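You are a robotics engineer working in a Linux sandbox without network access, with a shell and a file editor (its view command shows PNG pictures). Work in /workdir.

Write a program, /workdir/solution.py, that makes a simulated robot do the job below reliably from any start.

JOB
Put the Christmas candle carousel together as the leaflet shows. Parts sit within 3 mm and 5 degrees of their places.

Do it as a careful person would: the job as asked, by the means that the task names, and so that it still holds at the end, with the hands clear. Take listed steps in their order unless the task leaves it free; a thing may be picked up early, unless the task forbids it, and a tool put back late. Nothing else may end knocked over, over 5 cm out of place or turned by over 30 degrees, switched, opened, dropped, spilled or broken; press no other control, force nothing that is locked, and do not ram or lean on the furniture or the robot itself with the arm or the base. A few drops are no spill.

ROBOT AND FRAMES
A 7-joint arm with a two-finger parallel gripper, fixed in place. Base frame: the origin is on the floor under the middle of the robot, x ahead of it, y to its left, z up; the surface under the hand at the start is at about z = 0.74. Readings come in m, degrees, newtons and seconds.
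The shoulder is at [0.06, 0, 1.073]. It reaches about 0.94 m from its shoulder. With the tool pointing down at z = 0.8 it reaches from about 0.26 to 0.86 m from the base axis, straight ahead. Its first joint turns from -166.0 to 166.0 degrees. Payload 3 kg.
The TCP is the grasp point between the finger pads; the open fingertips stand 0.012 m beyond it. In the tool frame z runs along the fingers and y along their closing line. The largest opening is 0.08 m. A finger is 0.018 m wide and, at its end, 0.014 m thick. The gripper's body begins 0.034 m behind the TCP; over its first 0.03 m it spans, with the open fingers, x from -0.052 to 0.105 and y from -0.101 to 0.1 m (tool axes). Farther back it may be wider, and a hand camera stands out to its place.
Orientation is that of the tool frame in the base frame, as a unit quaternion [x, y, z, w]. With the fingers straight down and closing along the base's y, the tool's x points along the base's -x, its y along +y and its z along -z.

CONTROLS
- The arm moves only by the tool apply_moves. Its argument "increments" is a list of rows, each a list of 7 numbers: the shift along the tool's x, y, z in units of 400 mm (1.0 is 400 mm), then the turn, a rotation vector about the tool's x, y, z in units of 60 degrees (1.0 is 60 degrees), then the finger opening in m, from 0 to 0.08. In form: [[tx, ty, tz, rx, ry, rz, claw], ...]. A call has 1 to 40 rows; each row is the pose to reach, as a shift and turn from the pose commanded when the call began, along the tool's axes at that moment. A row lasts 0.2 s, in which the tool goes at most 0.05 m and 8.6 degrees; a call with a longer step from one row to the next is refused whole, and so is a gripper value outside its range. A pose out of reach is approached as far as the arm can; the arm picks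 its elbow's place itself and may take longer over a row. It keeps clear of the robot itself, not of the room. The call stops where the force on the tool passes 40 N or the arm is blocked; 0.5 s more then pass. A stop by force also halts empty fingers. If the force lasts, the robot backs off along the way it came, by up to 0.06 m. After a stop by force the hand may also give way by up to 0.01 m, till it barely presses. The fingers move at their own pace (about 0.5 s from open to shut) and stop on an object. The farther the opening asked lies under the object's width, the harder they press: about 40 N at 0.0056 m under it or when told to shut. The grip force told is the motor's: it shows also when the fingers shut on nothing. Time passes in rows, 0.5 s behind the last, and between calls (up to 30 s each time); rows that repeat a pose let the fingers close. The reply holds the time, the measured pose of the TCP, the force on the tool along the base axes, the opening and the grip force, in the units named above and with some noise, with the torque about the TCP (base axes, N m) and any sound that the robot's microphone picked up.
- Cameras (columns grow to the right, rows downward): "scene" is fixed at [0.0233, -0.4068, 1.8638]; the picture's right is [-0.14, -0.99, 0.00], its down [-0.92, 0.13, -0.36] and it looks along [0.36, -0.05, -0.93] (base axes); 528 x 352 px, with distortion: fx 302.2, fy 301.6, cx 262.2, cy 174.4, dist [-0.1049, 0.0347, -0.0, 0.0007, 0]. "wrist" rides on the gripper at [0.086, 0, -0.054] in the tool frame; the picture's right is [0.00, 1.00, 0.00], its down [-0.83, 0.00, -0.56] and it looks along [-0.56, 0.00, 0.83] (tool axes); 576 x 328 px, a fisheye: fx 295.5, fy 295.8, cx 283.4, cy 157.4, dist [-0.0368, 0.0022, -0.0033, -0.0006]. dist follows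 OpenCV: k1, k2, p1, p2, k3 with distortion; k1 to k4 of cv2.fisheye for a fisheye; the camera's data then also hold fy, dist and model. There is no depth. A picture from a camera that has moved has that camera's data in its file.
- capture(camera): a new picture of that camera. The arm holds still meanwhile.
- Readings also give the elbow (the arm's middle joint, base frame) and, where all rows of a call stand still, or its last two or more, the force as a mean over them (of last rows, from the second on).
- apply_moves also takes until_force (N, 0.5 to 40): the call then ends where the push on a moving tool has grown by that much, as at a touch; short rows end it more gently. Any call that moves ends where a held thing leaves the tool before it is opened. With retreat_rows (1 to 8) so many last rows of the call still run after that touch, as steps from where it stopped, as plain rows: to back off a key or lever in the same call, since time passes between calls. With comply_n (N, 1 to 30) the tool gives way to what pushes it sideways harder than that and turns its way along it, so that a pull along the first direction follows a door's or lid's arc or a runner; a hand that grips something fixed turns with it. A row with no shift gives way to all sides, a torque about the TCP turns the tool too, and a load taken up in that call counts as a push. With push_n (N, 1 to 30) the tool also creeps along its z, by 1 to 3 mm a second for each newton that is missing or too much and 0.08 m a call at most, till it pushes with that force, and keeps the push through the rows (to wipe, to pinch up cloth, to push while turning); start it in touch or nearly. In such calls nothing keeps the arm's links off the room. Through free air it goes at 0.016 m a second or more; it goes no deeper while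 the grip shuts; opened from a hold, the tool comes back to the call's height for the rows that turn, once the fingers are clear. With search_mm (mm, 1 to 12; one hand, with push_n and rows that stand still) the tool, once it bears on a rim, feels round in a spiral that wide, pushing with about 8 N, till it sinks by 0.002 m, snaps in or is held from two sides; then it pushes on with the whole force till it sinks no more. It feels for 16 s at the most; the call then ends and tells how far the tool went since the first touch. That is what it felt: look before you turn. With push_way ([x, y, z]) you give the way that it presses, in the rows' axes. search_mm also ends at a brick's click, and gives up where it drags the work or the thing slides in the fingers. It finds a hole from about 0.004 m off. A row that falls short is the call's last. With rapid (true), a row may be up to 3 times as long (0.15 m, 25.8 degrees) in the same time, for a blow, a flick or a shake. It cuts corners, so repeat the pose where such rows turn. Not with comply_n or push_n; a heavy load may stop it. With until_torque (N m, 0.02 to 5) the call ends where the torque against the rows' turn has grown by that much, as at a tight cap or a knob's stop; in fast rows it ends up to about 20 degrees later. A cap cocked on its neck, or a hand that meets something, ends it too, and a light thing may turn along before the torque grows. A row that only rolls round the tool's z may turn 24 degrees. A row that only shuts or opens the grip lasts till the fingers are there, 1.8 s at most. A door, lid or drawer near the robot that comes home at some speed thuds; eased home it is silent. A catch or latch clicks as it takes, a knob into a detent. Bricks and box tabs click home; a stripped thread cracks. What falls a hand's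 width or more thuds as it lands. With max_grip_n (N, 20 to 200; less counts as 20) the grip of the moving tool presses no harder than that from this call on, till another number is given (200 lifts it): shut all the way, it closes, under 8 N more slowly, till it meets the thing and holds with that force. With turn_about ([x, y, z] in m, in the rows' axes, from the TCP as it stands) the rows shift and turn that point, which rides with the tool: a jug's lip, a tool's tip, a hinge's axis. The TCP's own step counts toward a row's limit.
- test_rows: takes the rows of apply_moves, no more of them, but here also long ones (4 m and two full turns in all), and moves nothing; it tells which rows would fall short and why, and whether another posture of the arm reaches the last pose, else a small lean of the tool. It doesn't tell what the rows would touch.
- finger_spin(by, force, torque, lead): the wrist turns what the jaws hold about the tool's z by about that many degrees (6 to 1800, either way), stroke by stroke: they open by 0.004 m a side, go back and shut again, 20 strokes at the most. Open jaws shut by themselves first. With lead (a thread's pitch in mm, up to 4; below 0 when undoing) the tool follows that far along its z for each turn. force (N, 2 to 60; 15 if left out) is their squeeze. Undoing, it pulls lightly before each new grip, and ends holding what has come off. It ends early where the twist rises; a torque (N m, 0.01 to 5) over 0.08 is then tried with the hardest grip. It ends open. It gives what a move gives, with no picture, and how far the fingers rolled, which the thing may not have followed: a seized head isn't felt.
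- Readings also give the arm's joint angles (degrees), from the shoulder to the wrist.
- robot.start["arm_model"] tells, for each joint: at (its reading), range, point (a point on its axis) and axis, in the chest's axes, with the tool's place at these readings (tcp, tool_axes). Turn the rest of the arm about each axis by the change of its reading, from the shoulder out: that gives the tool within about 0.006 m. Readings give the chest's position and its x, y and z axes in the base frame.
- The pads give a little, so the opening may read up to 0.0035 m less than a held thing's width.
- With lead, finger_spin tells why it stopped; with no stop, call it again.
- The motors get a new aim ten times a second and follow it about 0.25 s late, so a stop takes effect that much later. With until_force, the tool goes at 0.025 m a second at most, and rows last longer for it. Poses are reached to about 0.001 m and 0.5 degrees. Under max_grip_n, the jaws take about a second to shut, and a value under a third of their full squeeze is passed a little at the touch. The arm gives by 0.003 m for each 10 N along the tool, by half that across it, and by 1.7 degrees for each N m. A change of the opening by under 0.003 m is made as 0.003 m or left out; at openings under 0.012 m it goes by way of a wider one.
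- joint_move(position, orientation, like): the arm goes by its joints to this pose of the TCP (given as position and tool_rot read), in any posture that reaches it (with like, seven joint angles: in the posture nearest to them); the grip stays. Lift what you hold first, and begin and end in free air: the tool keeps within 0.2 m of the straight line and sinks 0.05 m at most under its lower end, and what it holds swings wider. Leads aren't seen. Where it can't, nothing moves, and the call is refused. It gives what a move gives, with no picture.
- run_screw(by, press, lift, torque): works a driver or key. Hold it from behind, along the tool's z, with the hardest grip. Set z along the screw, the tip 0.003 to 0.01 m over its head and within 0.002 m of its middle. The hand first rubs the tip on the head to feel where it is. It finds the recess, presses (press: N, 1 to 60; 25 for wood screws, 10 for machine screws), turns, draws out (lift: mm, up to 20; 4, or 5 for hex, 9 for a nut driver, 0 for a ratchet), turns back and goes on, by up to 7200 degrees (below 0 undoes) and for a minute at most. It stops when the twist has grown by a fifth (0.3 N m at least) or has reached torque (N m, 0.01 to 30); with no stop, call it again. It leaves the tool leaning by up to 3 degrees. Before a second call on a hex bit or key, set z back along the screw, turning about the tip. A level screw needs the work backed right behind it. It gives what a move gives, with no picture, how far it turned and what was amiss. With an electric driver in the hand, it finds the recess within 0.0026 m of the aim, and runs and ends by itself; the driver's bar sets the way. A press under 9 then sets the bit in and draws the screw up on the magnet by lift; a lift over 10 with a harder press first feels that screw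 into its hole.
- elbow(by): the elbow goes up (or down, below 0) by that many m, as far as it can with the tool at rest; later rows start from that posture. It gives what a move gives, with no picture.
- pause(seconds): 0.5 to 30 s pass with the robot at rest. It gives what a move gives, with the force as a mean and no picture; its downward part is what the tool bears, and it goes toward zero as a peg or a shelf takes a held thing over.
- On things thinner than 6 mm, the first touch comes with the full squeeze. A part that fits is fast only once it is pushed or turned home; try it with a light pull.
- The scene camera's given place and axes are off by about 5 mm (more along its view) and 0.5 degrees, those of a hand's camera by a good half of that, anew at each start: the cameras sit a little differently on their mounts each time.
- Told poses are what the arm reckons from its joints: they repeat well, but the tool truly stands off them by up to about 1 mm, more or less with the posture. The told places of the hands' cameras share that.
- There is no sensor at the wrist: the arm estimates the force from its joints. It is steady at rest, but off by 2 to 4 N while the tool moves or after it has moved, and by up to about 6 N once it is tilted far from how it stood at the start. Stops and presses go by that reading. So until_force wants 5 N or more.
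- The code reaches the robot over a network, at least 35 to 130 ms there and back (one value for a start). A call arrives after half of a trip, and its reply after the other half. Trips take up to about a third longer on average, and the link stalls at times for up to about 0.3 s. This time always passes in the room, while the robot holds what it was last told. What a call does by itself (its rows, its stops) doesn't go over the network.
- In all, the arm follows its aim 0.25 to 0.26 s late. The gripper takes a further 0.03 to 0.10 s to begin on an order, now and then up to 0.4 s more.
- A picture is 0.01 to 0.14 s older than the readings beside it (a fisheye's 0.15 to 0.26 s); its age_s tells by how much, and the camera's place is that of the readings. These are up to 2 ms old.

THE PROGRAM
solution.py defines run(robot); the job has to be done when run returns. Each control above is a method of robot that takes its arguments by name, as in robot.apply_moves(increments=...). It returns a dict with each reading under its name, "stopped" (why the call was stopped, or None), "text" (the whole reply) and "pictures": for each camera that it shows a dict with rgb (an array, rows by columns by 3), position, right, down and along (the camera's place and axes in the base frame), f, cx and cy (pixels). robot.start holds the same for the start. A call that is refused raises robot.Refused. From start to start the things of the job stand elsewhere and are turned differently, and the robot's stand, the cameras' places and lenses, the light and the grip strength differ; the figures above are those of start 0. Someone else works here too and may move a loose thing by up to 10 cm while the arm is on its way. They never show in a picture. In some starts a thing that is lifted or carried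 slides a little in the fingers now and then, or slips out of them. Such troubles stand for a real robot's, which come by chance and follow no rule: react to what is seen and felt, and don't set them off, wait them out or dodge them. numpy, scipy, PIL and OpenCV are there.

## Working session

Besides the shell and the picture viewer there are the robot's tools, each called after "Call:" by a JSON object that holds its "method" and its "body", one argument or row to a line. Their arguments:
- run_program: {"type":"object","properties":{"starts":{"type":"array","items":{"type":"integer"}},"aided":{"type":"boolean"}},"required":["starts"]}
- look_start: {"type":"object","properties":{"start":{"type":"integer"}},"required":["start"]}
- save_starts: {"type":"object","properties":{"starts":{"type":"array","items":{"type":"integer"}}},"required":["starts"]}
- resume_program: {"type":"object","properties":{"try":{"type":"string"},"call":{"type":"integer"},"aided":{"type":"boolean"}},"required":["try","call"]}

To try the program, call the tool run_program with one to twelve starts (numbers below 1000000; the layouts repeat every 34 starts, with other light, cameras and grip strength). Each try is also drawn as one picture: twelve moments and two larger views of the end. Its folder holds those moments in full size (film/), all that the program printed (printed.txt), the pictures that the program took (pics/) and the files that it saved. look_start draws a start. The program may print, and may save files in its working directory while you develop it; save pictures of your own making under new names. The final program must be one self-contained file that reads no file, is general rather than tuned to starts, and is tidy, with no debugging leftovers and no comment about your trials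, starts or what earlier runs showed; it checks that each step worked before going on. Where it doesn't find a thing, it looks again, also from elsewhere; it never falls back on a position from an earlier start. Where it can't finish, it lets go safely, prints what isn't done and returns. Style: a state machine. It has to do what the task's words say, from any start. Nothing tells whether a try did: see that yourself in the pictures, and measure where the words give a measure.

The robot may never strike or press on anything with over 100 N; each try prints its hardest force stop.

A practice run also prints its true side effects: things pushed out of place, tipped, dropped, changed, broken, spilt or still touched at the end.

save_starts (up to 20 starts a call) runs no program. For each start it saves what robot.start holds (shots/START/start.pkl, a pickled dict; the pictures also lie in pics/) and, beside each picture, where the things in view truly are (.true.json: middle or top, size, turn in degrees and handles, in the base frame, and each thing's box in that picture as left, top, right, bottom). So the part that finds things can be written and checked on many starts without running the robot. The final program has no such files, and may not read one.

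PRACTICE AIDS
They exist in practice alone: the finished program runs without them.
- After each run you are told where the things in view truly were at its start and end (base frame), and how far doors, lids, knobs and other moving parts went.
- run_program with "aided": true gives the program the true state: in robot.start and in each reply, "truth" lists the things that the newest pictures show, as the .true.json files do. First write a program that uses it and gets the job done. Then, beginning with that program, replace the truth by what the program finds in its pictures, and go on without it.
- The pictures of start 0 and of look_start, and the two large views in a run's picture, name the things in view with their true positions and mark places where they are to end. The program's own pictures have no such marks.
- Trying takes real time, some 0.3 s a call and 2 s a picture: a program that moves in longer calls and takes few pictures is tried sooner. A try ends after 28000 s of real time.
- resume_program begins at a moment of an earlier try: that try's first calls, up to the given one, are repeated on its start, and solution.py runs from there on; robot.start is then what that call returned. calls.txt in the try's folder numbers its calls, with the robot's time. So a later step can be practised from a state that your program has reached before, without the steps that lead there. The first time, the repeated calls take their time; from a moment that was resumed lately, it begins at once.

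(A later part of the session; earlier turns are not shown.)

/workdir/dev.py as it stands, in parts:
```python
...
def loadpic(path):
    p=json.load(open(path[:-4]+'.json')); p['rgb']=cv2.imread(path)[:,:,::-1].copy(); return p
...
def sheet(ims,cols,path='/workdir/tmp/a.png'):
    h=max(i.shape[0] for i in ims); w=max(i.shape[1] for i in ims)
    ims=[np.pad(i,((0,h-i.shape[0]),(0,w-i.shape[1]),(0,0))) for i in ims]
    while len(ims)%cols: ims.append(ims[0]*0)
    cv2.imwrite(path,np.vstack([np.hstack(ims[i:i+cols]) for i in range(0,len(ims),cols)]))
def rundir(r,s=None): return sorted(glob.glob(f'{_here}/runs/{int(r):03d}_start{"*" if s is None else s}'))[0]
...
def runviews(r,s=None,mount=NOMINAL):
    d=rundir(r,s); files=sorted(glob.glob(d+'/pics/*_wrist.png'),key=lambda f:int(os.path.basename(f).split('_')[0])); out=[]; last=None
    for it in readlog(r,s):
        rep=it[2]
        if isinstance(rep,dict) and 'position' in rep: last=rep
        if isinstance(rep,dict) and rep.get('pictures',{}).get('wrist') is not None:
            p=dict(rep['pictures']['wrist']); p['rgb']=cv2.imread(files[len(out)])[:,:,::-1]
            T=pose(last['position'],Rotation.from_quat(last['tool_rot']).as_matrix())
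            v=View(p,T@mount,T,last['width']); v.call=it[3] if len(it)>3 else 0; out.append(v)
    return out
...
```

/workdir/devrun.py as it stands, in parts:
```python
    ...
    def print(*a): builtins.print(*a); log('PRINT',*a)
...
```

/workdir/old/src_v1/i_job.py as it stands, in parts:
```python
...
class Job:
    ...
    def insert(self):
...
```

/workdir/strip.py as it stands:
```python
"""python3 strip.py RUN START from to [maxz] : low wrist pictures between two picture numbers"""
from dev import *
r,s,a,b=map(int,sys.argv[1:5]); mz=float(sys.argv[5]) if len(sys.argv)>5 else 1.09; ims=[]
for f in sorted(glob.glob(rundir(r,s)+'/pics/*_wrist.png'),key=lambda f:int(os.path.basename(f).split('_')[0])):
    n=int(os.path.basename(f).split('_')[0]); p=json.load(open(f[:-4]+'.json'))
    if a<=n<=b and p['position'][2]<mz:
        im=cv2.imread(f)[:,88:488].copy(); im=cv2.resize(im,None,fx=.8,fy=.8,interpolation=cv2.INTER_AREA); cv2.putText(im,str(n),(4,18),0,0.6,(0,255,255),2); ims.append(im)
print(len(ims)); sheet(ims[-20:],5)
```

View /workdir/tmp/a.png

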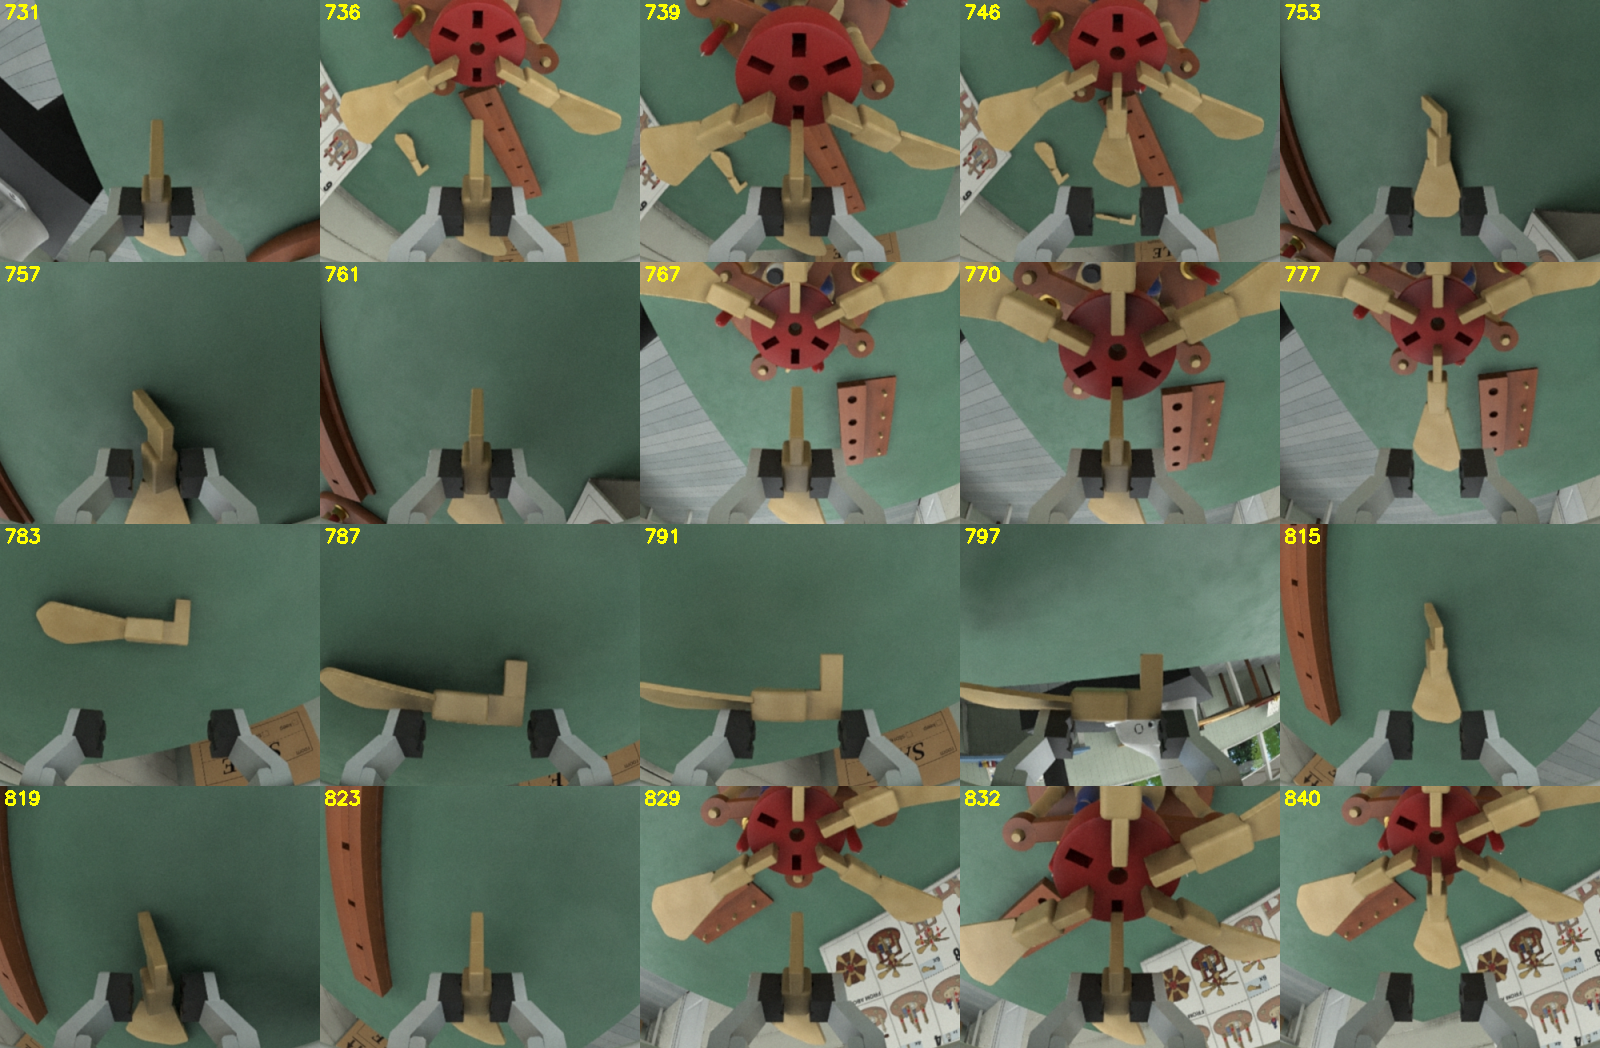

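```bash
cd /workdir && python3 strip.py 38 197 585 690; awk '$1>=560 && $1<=660' runs/038_start197/calls.txt | awk '{printf "%s:%.1f:%s ", $1,$2-p,substr($4,1,3); p=$2}'
```

```text
23
560:968.5:app 561:1.0:pau 562:0.1:cap 563:2.4:app 564:1.6:joi 565:1.9:joi 566:6.9:app 567:1.1:pau 568:0.0:cap 569:0.8:app 570:3.0:app 571:1.0:pau 572:0.1:cap 573:0.9:app 574:1.7:app 575:1.7:app 576:1.1:pau 577:0.0:cap 578:2.5:app 579:4.9:joi 580:1.0:pau 581:0.1:cap 582:2.7:app 583:1.0:pau 584:0.1:cap 585:1.5:app 586:2.5:app 587:1.8:app 588:1.9:app 589:1.5:app 590:1.0:pau 591:0.1:cap 592:2.2:app 593:3.4:joi 594:3.2:joi 595:2.3:app 596:1.0:pau 597:0.0:cap 598:0.9:app 599:2.9:app 600:1.0:pau 601:0.1:cap 602:2.1:app 603:1.5:app 604:1.0:pau 605:0.1:cap 606:2.2:app 607:2.7:joi 608:2.1:joi 609:2.9:app 610:1.0:pau 611:0.0:cap 612:3.7:app 613:1.0:pau 614:0.1:cap 615:2.4:app 616:3.0:app 617:1.5:app 618:1.1:pau 619:0.0:cap 620:2.9:app 621:1.0:pau 622:0.1:cap 623:2.4:app 624:2.6:app 625:1.5:app 626:1.1:pau 627:0.0:cap 628:2.7:app 629:1.1:pau 630:0.0:cap 631:2.5:app 632:2.5:app 633:1.6:app 634:1.0:pau 635:0.1:cap 636:2.4:app 637:1.0:pau 638:0.0:cap 639:2.6:app 640:2.8:app 641:1.5:app 642:1.1:pau 643:0.0:cap 644:2.7:app 645:1.0:pau 646:0.1:cap 647:2.4:app 648:2.9:app 649:1.3:app 650:2.4:app 651:2.2:app 652:1.3:app 653:1.1:pau 654:0.0:cap 655:2.6:pau 656:1.4:app 657:1.3:app 658:3.1:joi 659:1.1:pau 660:0.0:cap 
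```

View /workdir/tmp/a.png

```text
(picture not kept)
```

```bash
cd /workdir && cat > tmp/z3.py <<'E'
import sys; sys.path.insert(0,'/workdir')
from dev import *
ims=[]; d=rundir(int(sys.argv[1]),int(sys.argv[2]))
for k in map(int,sys.argv[3:]):
    f=f'{d}/pics/{k:03d}_wrist.png'; p=loadpic(f); print(k,np.round(p['position'],4))
    im=cv2.imread(f)[108:328,215:355]; im=cv2.resize(im,None,fx=2.3,fy=2.3,interpolation=cv2.INTER_CUBIC); cv2.putText(im,str(k),(5,20),0,0.7,(0,255,255),2); ims.append(im)
sheet(ims,5)
E
ls runs/038_start197/pics | grep -E "^(69|70)[0-9].*png"; python3 tmp/z3.py 38 197 622 627 634 652 656 662 665 673 690 699
```

```text
690_wrist.png
695_wrist.png
698_wrist.png
706_wrist.png
622 [0.0715 0.4093 0.817 ]
627 [0.0693 0.4099 0.8668]
634 [0.4736 0.333  0.9962]
652 [-0.059   0.7131  0.8442]
656 [-0.0588  0.7126  0.8943]
662 [0.4022 0.3704 1.0621]
665 [0.4024 0.367  1.0292]
673 [0.4034 0.3659 1.0276]
690 [0.401  0.3681 1.027 ]Traceback (most recent call last):
  File "/workdir/tmp/z3.py", line 5, in <module>
    f=f'{d}/pics/{k:03d}_wrist.png'; p=loadpic(f); print(k,np.round(p['position'],4))
                                       ~~~~~~~^^^
  File "/workdir/dev.py", line 7, in loadpic
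    p=json.load(open(path[:-4]+'.json')); p['rgb']=cv2.imread(path)[:,:,::-1].copy(); return p
                ~~~~^^^^^^^^^^^^^^^^^^^
FileNotFoundError: [Errno 2] No such file or directory: '/workdir/runs/038_start197/pics/699_wrist.json'
```

View /workdir/tmp/a.png

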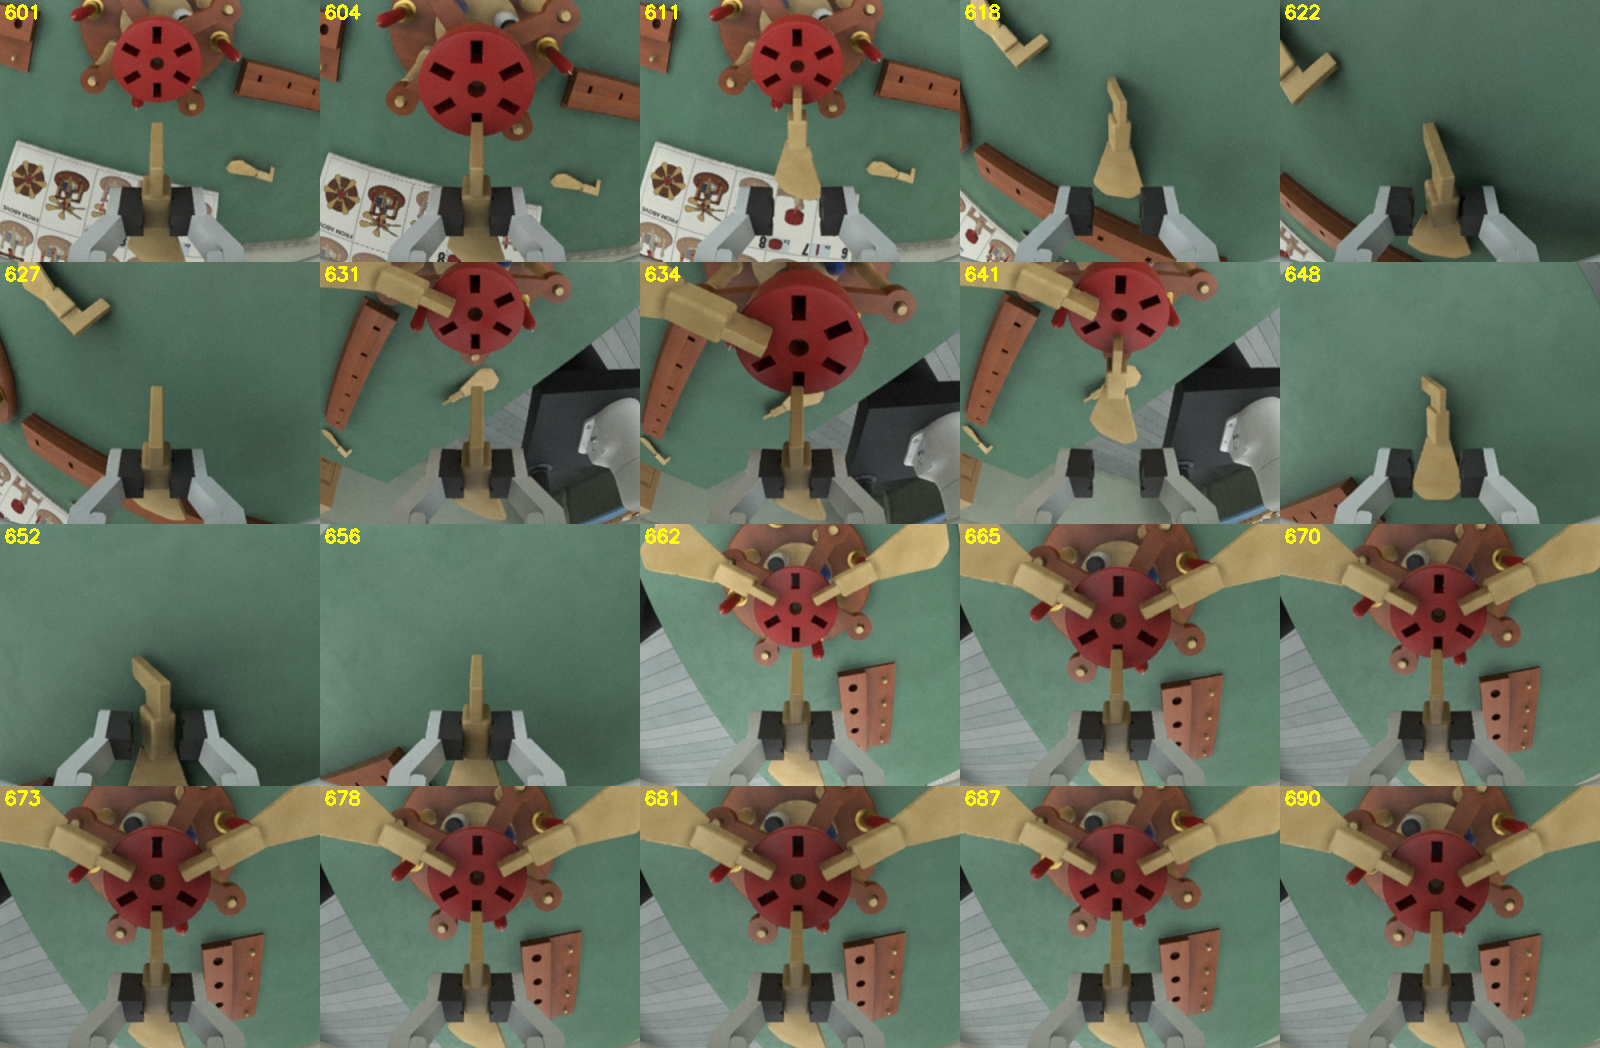

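```bash
cd /workdir && cat src/i_job.py
```

```text
# ---------------------------------------------------------------- the job

# How far a part usually lies off its hold: mm along, and degrees about, the camera's heading, the closing line and the vertical.
HOLD_SLACKS = {name: slack for names, slack in (
    (("singer", "snowman"), (0.08, 0.3, 0.6, 0.7, 0.03, 0.5)),
    (("post", "candle"), (0.6, 0.3, 0.6, 0.7, 0.03, 0.5)),
    (("turntable", "cross", "hub"), (0.6, 0.3, 0.8, 0.7, 1.2, 0.5)),
    (("vane",), (0.15, 0.3, 1.2, 0.7, 0.4, 0.7)),
) for name in names}


class Job:
    """A state machine: each state is a method that returns the next one."""

    PATIENCE, ROUNDS = 8, 80
    # Where each try at a seat aims, in mm along and across the camera's view.
    NUDGES = ((0.3, 0), (0.8, 0), (1.5, 0), (-0.6, 0), (2.3, 0), (3.1, 0), (-1.5, 0), (0.3, 0.7), (0.3, -0.7), (-2.5, 0))

    def __init__(self, robot):
        self.robot, self.arm = robot, Arm(robot)
        self.scene = View(robot.start["pictures"]["scene"])
        self.bench = Bench(table_top([self.scene]))
        self.planner = Planner(self.arm.kinematics, self.bench)
        self.mount = inverse(self.arm.tool) @ View.told(robot.start["pictures"]["wrist"])
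        self.centred = False
        self.plan = self.held = self.gripped = None
        self.pokes = self.rounds = 0
        self.destination = self.arm.tool
        self.random = np.random.default_rng(0)

    @property
    def troubles(self):
        """How often things went wrong since a part was last seated."""
        return len(self.planner.mishaps)

    def run(self, state):
        while state:
            try:
                state = state()
            except (Trouble, self.robot.Refused, ValueError, IndexError) as trouble:
                print(f"{state.__name__}: {trouble}")
                log(__import__("traceback").format_exc()[-700:]) if isinstance(trouble, (ValueError, IndexError)) else 0
                self.planner.mishaps.append(self.destination)
                state = None if state == self.finish else self.finish if self.troubles > self.PATIENCE + 3 else self.recover
        for step in STEPS:
            count = sum(seat not in self.bench.seated for seat in step)
            if count:
                print(f"Not done: {count} x {' or '.join(step[0].names)} on the {step[0].carrier}")

    # ---- looking

    def look(self):
        self.arm.rest()
        picture = self.robot.capture(camera="wrist")["pictures"]["wrist"]
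        margin = 1.5 if self.bench.bodies else 4
        view = View(picture, self.arm.tool @ self.mount, self.arm.tool, self.arm.opening, margin, self.bench.table)
        if self.held is not None:
            self.check_grip()
            view.hand.append(Body(self.plan.part.name, self.plan.part.shape, view.tool @ self.held))
        return view

    def overlook(self, point, yaw=0):
        """A view of a point on the table from high above."""
        shoulder, height = self.arm.kinematics.shoulder, 0.39 if self.held is None else 0.47
        bearing, distance = heading(point[:2] - shoulder[:2]), np.linalg.norm(point[:2] - shoulder[:2])
        for limit in (0.56, 0.5, 0.44):
            radius = np.clip(distance, 0.44, limit) if yaw else np.clip(distance - 0.12, 0.33, limit)
            lean = -20 if yaw else np.clip(np.degrees(np.arctan2(distance - radius, height)) - 29, -22, 15)
            axes = hand_axes(bearing + yaw, lean)
            eye = shoulder * (1, 1, 0) + radius * toward(bearing) + (TABLE + height) * Z
            tool = pose(eye - axes @ self.mount[:3, 3], axes)
            joints, strain = self.arm.kinematics.postures([tool])
            if np.isfinite(strain[0]):
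                break
        self.travel(tool, joints[0], TABLE + 0.29)
        return self.look()

    def look_round(self, point, spread=0.13):
        left = np.cross(Z, unit(point * (1, 1, 0)))
        return [self.overlook(point + side * left + self.jitter()) for side in (-spread, spread)]

    def tour(self):
        """Views of the whole table."""
        table = self.bench.table
        middle, along = table.mean(0), unit(max(np.diff(table, axis=0), key=np.linalg.norm))
        back = along[::-1] * (1, -1) * np.sign(along[::-1] * (1, -1) @ middle)
        front, left = middle + back * ((table - middle) @ back).min(), back[::-1] * (-1, 1)
        stations = ((0.3, 0.14, 0), (0.42, 0.38, 0), (0.14, 0.38, 0), (-0.14, 0.38, 0), (-0.42, 0.38, 0),
                    (-0.3, 0.14, 0), (-0.1, 0.22, -85), (0.1, 0.22, 85))
        return [self.overlook(front + side * left + depth * back + self.jitter()[:2], yaw) for side, depth, yaw in stations]

    def jitter(self):
        """Makes a repeated look come from elsewhere."""
        return self.random.uniform(-0.025, 0.025, 3) * min(self.troubles, 3)

    def expect(self, views, body):
        if not self.bench.locate(views, body):
            if body in self.bench.loose(*GRIPS):
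                self.bench.bodies.remove(body)
            raise Trouble(f"the {body.name} is not where it was")

    def check_grip(self):
        if self.held is not None and self.arm.opening < 0.4 * self.plan.grip.width:
            self.held = self.bench.in_hand = None
            raise Trouble(f"the {self.plan.part.name} has left the fingers")

    def slipping(self):
        """Whether the fingers have closed in on a thinner place of the part."""
        return self.arm.opening < self.plan.grip.width - 0.8 * MM

    def measure_hold(self, view):
        """Finds how the part lies in the fingers now. One view tells little of depth, so a slide has to be plain."""
        load = view.hand[-1]
        expected, best, slid = view.tool @ self.gripped, load.pose, False
        upright = pose(view.tool[:3, 3], hand_axes(heading(view.tool[:3, 1]) - 90))
        quality = max(0.2, agreement([view], load, self.bench.bodies))
        usual = np.multiply(HOLD_SLACKS[load.name], (1, 1 if self.centred else 7, 1, 1, 1, 1))
        slides = [(drop, (0.6, 0.3, 2, 0.7, 0.3, 0.5), 2, 0.12 + drop / 600) for drop in range(0, 40, 4)]
        notes = [quality] #dev
        for drop, slack, tries, doubt in [(0, usual, 1, 0.02), *slides, (0, (3, 0.5, 3, 2, 6, 1), 8, 0.16)]:
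            if quality + doubt < 0.9:
                load.expect(shifted(expected, -drop * MM * Z), slack, upright)
                result = refit([view], load, self.bench.bodies, 0.75, tries) - doubt
                notes.append(result + doubt) #dev
                if result > quality:
                    best, quality, slid = load.pose, result, slack is not usual
        notes = [notes[0], (notes + [0])[1], max([0] + notes[2:12]), (notes + [0] * 13)[12]] #dev
        load.pose = best
        change = inverse(view.tool) @ best @ inverse(self.held)
        log("hold", change[:3, 3] / MM, np.degrees(spin_of(change)), np.array(notes + [slid]), 'foot', (change @ self.held - self.held)[:3, 3] / MM, self.arm.opening / MM)
        if not self.centred and quality > 0.7:
            # The fingers centre what they hold, so a sideways offset is the camera's.
            centring, self.centred = pose(-change[1, 3] * Y), True
            self.mount, change = centring @ self.mount, centring @ change
        self.held = change @ self.held
        if slid:
            self.gripped = self.held
        self.plan.part.pose = load.pose = view.tool @ self.held

    # ---- moving

    def load(self):
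        """Points of the held part in the tool's frame."""
        return np.zeros((0, 3)) if self.held is None else place(self.held, self.plan.part.shape.points[::5])

    def travel(self, goal, joints, floor=TABLE + 0.12):
        self.destination = goal
        for _ in range(5):
            up, stops, down = self.planner.route((self.arm.aim, self.arm.joints), (goal, joints), self.load(), floor)
            self.arm.move(*up[1:])
            if self.arm.swing(stops):
                return self.arm.move(*down[1:], until_force=15)
        raise Trouble("the arm does not take the postures foreseen")

    def target(self, height=0.0):
        """The tool's pose with the held part that high above its goal."""
        goal = self.plan.goal
        if self.plan.seat:
            return self.bench.carrier(self.plan.seat).pose @ shifted(goal, height * Z) @ inverse(self.held)
        return shifted(goal, height * Z) @ inverse(self.held)

    def height(self):
        return (self.arm.tool - self.target())[2, 3]

    def lower(self, height, step, force):
        """Goes straight down to that height above the goal, or till the part bears on something."""
        way = self.target(height)[2, 3] - self.arm.aim[2, 3]
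        if way < 0:
            self.arm.glide(shifted(self.arm.aim, way * Z), step=step, until_force=force)
        log("lower", force, (self.arm.tool - self.target())[:3, 3] / MM, self.arm.force, bool(self.arm.stopped))

    def let_go(self):
        self.arm.fingers(max(self.arm.opening, self.plan.grip.width) + PLAY, 3)
        self.plan.part.pose, self.held, self.bench.in_hand = self.arm.tool @ self.held, None, None
        self.bench.bodies.append(self.plan.part)
        self.arm.move(stand_off(self.arm.aim), step=0.015)

    def shove(self, body, grip, motions):
        """Grips a thing where it stands and takes it, with all that is on it, through some motions; all in its own frame."""
        above = stand_off(body.pose @ grip)
        self.arm.fingers(0.04)
        self.travel(above, self.arm.kinematics.postures([above])[0][0])
        self.expect([self.look()], body)
        self.arm.move(body.pose @ grip, until_force=10)
        self.arm.fingers(0.014, 4)
        if self.arm.opening > 0.026:
            raise Trouble(f"the fingers missed the {body.name}")
        self.arm.move(*(body.pose @ motion @ grip for motion in motions), step=0.006)
        self.arm.fingers(0.034, 3)
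        self.arm.move(stand_off(self.arm.aim), step=0.015)
        self.bench.move(body, body.pose @ motions[-1] @ inverse(body.pose))
        self.expect([self.look()], body)
        return self.choose

    def adopt(self, plan):
        if np.isinf(plan.cost):
            raise Trouble(f"there is no way to handle the {plan.part.name}")
        self.plan, self.pokes = plan, 0
        if plan.seat:
            self.plan = plan._replace(goal=inverse(self.bench.carrier(plan.seat).pose) @ plan.goal)
        log("PLAN", plan.part.name, plan.part.centre, plan.cost, 'seat' if plan.seat else 'TABLE', plan.grip.after[:3, 3] / MM, 'lean', np.degrees(np.arcsin(-0.999 * plan.grip.after[2, 0])), 'roll', apart(plan.grip.before, plan.grip.after)[1], plan.pick_joints, plan.goal_joints)
        return self.approach if self.held is None else self.carry

    def find_again(self, part):
        self.bench.bodies.remove(part)
        self.bench.review(self.look_round(part.centre))
        log("found", [(body.centre, Rotation.from_matrix(body.pose[:3, :3]).as_euler("xyz", True).round()) for body in self.bench.bodies[-1:]])
        return self.choose

    # ---- states

    def survey(self):
        """Finds the table and all on it, and fits the camera's place on the hand."""
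        bench, shoulder = self.bench, self.arm.kinematics.shoulder[:2]
        views = [self.overlook(shoulder + 0.48 * unit(bench.table.mean(0) - shoulder))]
        bench.table = table_top([self.scene] + views)
        views += self.tour()
        bench.table = table_top(views)
        for view in views:
            view.table = bench.table
        for _ in range(2):
            bench.bodies = []
            bench.seek(views)
            standing = [body for body in bench.named("base", *GRIPS) if body.name != "vane" and body.pose[2, 2] > 0.99]
            for body in standing:
                spot = pose((*body.position[:2], 0), turn(Z, heading(body.pose[:3, 0])))
                body.expect(spot @ resting(body.shape, *RESTS[body.name][0]), (5, 5, 0.01, 0.01, 0.01, 8))
            self.mount = self.mount @ fit(views, standing, bench.bodies, (5, 3, 2), (4, 4, 4, 0.5, 0.5, 0.5))
        log("survey", len(bench.bodies), self.mount[:3, 3] / MM, min(agreement(views, b, bench.bodies) for b in bench.bodies))
        return self.choose

    def choose(self):
        """Makes room where that is needed, and otherwise plans the next part of the leaflet."""
        bench, planner, seats = self.bench, self.planner, self.bench.open_seats()
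        self.rounds += 1
        if self.troubles > self.PATIENCE or self.rounds > self.ROUNDS:
            return self.finish
        if not seats:
            return self.inspect
        names = [name for name in seats[0].names if bench.loose(name)]
        if not names or not bench.named(seats[0].carrier):
            raise Trouble(f"not in sight: {', '.join(bench.missing())}")
        for part in filter(planner.crowded, bench.loose(*GRIPS)):
            plan = planner.detour(part)
            if np.isfinite(plan.cost) and self.troubles < 4:
                return self.adopt(plan)
        if planner.base_shift().any() and self.troubles < 4:
            return self.pull
        if seats[0] in ROTOR["turntable"] and planner.spin_for(seats):
            return self.spin
        return self.adopt(planner.fill(seats, names))

    def pull(self):
        """Slides the base into easy reach by an empty candle cup."""
        base, shoulder = self.bench.named("base")[0], self.arm.kinematics.shoulder
        cups = [seat.frame for seat in CUPS if seat not in self.bench.seated]
        cup = min(cups, key=lambda frame: np.linalg.norm((base.pose @ frame)[:3, 3] - shoulder))
        log("PULL", self.planner.base_shift() / MM)
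        return self.shove(base, cup @ pose(0.018 * Z, hand_axes(180)), [pose(self.planner.base_shift() @ base.pose[:3, :3])])

    def spin(self):
        """Turns the turntable by its shaft till an empty peg faces the arm."""
        turntable, degrees = self.bench.named("turntable")[0], self.planner.spin_for(self.bench.open_seats())
        outward = heading(-local(turntable.pose, self.arm.kinematics.shoulder))
        log("SPIN", degrees)
        return self.shove(turntable, pose(0.128 * Z, hand_axes(outward + 45 - degrees / 2)),
                          [pose(axes=turn(Z, share * degrees)) for share in (0.5, 1)])

    def approach(self):
        """Looks at the part from close by and sets the open fingers round it."""
        part, grip = self.plan.part, self.plan.grip
        planned = settled(part) @ grip.before
        self.arm.fingers(grip.span + PLAY)
        self.travel(stand_off(planned), self.plan.pick_joints)
        views = [self.look()]
        self.expect(views, part)
        tool = settled(part) @ grip.before
        if np.any(np.greater(apart(planned, tool), (0.01, 10))):
            return self.choose
        self.arm.move(stand_off(tool))
        self.arm.move(tool, step=0.01, until_force=10)
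        self.expect(views + [self.look()], part)
        distance, bend = apart(tool, settled(part) @ grip.before)
        if distance > 0.01 or bend > 20:
            raise Trouble(f"the {part.name} does not lie as it seemed to")
        if distance > 1.5 * MM:
            self.arm.move(settled(part) @ grip.before, step=0.003, until_force=10)
        return self.draw if any(grip is loose for loose in LOOSE_GRIPS) else self.pick

    def draw(self):
        """Draws a vane along the table till the hand can reach it."""
        self.arm.fingers(self.plan.grip.width, 3)
        way = (self.plan.goal - self.plan.part.pose)[:3, 3] * (1, 1, 0)
        self.arm.move(shifted(self.arm.aim, way), step=0.006, until_force=10)
        self.arm.fingers(self.plan.grip.width + PLAY, 3)
        self.arm.move(stand_off(self.arm.aim), step=0.015)
        return self.find_again(self.plan.part)

    def pick(self):
        """Grips the part, only lightly while it may wedge against the table, lifts it and sees how it lies in the fingers."""
        part, grip = self.plan.part, self.plan.grip
        self.arm.fingers(0, 4, LIGHT_SQUEEZE)
        offset = inverse(self.arm.tool) @ settled(part) @ grip.before
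        log("grasp", self.arm.opening / MM, offset[:3, 3] / MM, np.degrees(spin_of(offset)), self.arm.force)
        if not max(0.4 * grip.width, grip.width - 4 * MM) < self.arm.opening < grip.width + 6 * MM:
            raise Trouble(f"the fingers missed the {part.name}")
        self.held = self.gripped = pose(offset[:3, 3] * (1, 0, 1), spin(spin_of(offset) * Y)) @ inverse(grip.after)
        self.plan = self.plan._replace(grip=grip._replace(width=min(grip.width, self.arm.opening)))
        self.bench.bodies.remove(part)
        self.bench.in_hand = part.name
        self.arm.move(shifted(self.arm.aim, 0.05 * Z), step=0.01, max_grip_n=FULL_SQUEEZE)
        self.measure_hold(self.look())
        way = self.planner.way_out(self.arm.aim, self.load(), self.arm.opening)
        if way.any():
            self.arm.move(shifted(self.arm.aim, way), step=0.005, until_force=8)
        return self.carry

    def carry(self):
        goal = self.target(0.045 + self.plan.seat.depth if self.plan.seat else 0.04)
        self.travel(goal, self.arm.kinematics.solve([goal], [self.plan.goal_joints], 16)[0][0])
        return self.align if self.plan.seat else self.set_down

    def align(self):
        """Comes down to just above the seat, comparing the held part with the carrier on the way."""
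        seat = self.plan.seat
        for gap in (8 * MM, 3 * MM):
            view = self.look()
            if self.slipping():
                raise Trouble(f"the {self.plan.part.name} is slipping out")
            self.expect([view], self.bench.carrier(seat))
            self.measure_hold(view)
            ahead = turn(Z, heading(self.arm.tool[:3, 1]) - 90)
            goal = shifted(self.target(seat.depth + gap), ahead @ (*self.NUDGES[self.pokes], 0) * MM)
            if apart(self.arm.aim, goal)[1] > 20:
                raise Trouble(f"the {self.plan.part.name} or its seat has turned")
            above = shifted(goal, max(0, self.arm.aim[2, 3] - goal[2, 3]) * Z)
            self.arm.move(above, goal, step=0.01, degrees=4, rest=1, until_force=12)
        return self.push

    def push(self):
        """Feels whether the part enters, and only then presses it home."""
        depth = self.plan.seat.depth
        self.lower(depth - 8 * MM, 1.2 * MM, 6)
        if self.height() < depth - 6.3 * MM:
            for force, gap in ((7, 0.8 * MM), (16, 2.8 * MM)):
                self.lower(-force * 0.5 * MM, 2 * MM, force)
                if self.height() < gap:
                    return self.release
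        self.pokes += 1
        self.arm.move(shifted(self.arm.aim, (depth + 0.02 - self.height()) * Z), step=0.006)
        if self.pokes == len(self.NUDGES):
            raise Trouble(f"the {self.plan.part.name} does not go in")
        return self.align

    def release(self):
        """Lets go and sees whether the part sits."""
        seat, part = self.plan.seat, self.plan.part
        self.let_go()
        part.pose, self.bench.seated[seat] = self.bench.carrier(seat).pose @ self.plan.goal, part
        views = [self.look()]
        self.bench.locate(views, part if part.name in ROTOR else self.bench.carrier(seat))
        if not self.bench.confirm(views, seat):
            raise Trouble(f"the {part.name} does not plainly sit")
        if seat.carrier != "hub":
            # The base stands on the table, so a height that it seems to have is the camera's error.
            self.mount = shifted(self.mount, 0.4 * (self.bench.named("base")[0].position[2] - TABLE) * Z)
        log("SEATED", part.name, "pokes", self.pokes, self.mount[2, 3] / MM)
        self.planner.mishaps.clear()
        return self.choose

    def set_down(self):
        self.measure_hold(self.look())
        self.arm.move(self.target(self.height()), step=0.01)
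        self.lower(0, 2 * MM, 6)
        self.let_go()
        return self.find_again(self.plan.part)

    def recover(self):
        """Backs away and looks at how things are now, near by at first and then all over the table."""
        self.arm.rest()
        spot = self.arm.tool[:3, 3]
        self.check_grip()
        if self.held is None and self.arm.claw < self.arm.opening + MM:
            self.arm.fingers(self.arm.opening + PLAY / 2, 3)
        if spot[2] < TABLE + 0.25:
            self.arm.glide(stand_off(self.arm.aim), step=0.015)
        if not self.bench.bodies:
            return self.survey
        self.bench.review(self.look_round(spot))
        if self.bench.missing() or self.troubles % 3 == 0:
            views = self.tour()
            for seat in self.bench.open_seats():
                for part in self.bench.loose(*seat.names):
                    self.bench.bodies.remove(part)
            self.bench.review(views)
        return self.choose if self.held is None else self.reconsider

    def reconsider(self):
        """Plans anew with the part in the hand; where the hold is in doubt, the part is laid down, to be gripped afresh."""
        part, seats = self.plan.part, self.bench.open_seats()
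        self.measure_hold(self.look())
        hold = [self.plan.grip._replace(after=inverse(self.held))]
        plan = None
        if seats and part.name in seats[0].names and self.troubles < 3 and self.pokes < len(self.NUDGES) and not self.slipping():
            plan = self.planner.best([part], self.planner.seat_goals(seats), hold)
        if plan is None or np.isinf(plan.cost):
            plan = self.planner.best([part], self.planner.table_goals(part), hold)
        return self.adopt(plan)

    def inspect(self):
        self.bench.review(self.look_round(self.bench.named("base")[0].centre, 0.2))
        return self.choose if self.bench.open_seats() else self.finish

    def finish(self):
        """Puts down whatever is still held and lifts the hand clear."""
        if self.held is not None:
            self.arm.glide(shifted(self.arm.aim, (TABLE - self.arm.aim[2, 3]) * Z), step=0.004, until_force=6)
            self.let_go()
        while self.arm.tool[2, 3] < TABLE + 0.27:
            self.arm.move(stand_off(self.arm.aim))


def run(robot):
    job = Job(robot)
    job.run(job.survey)
```

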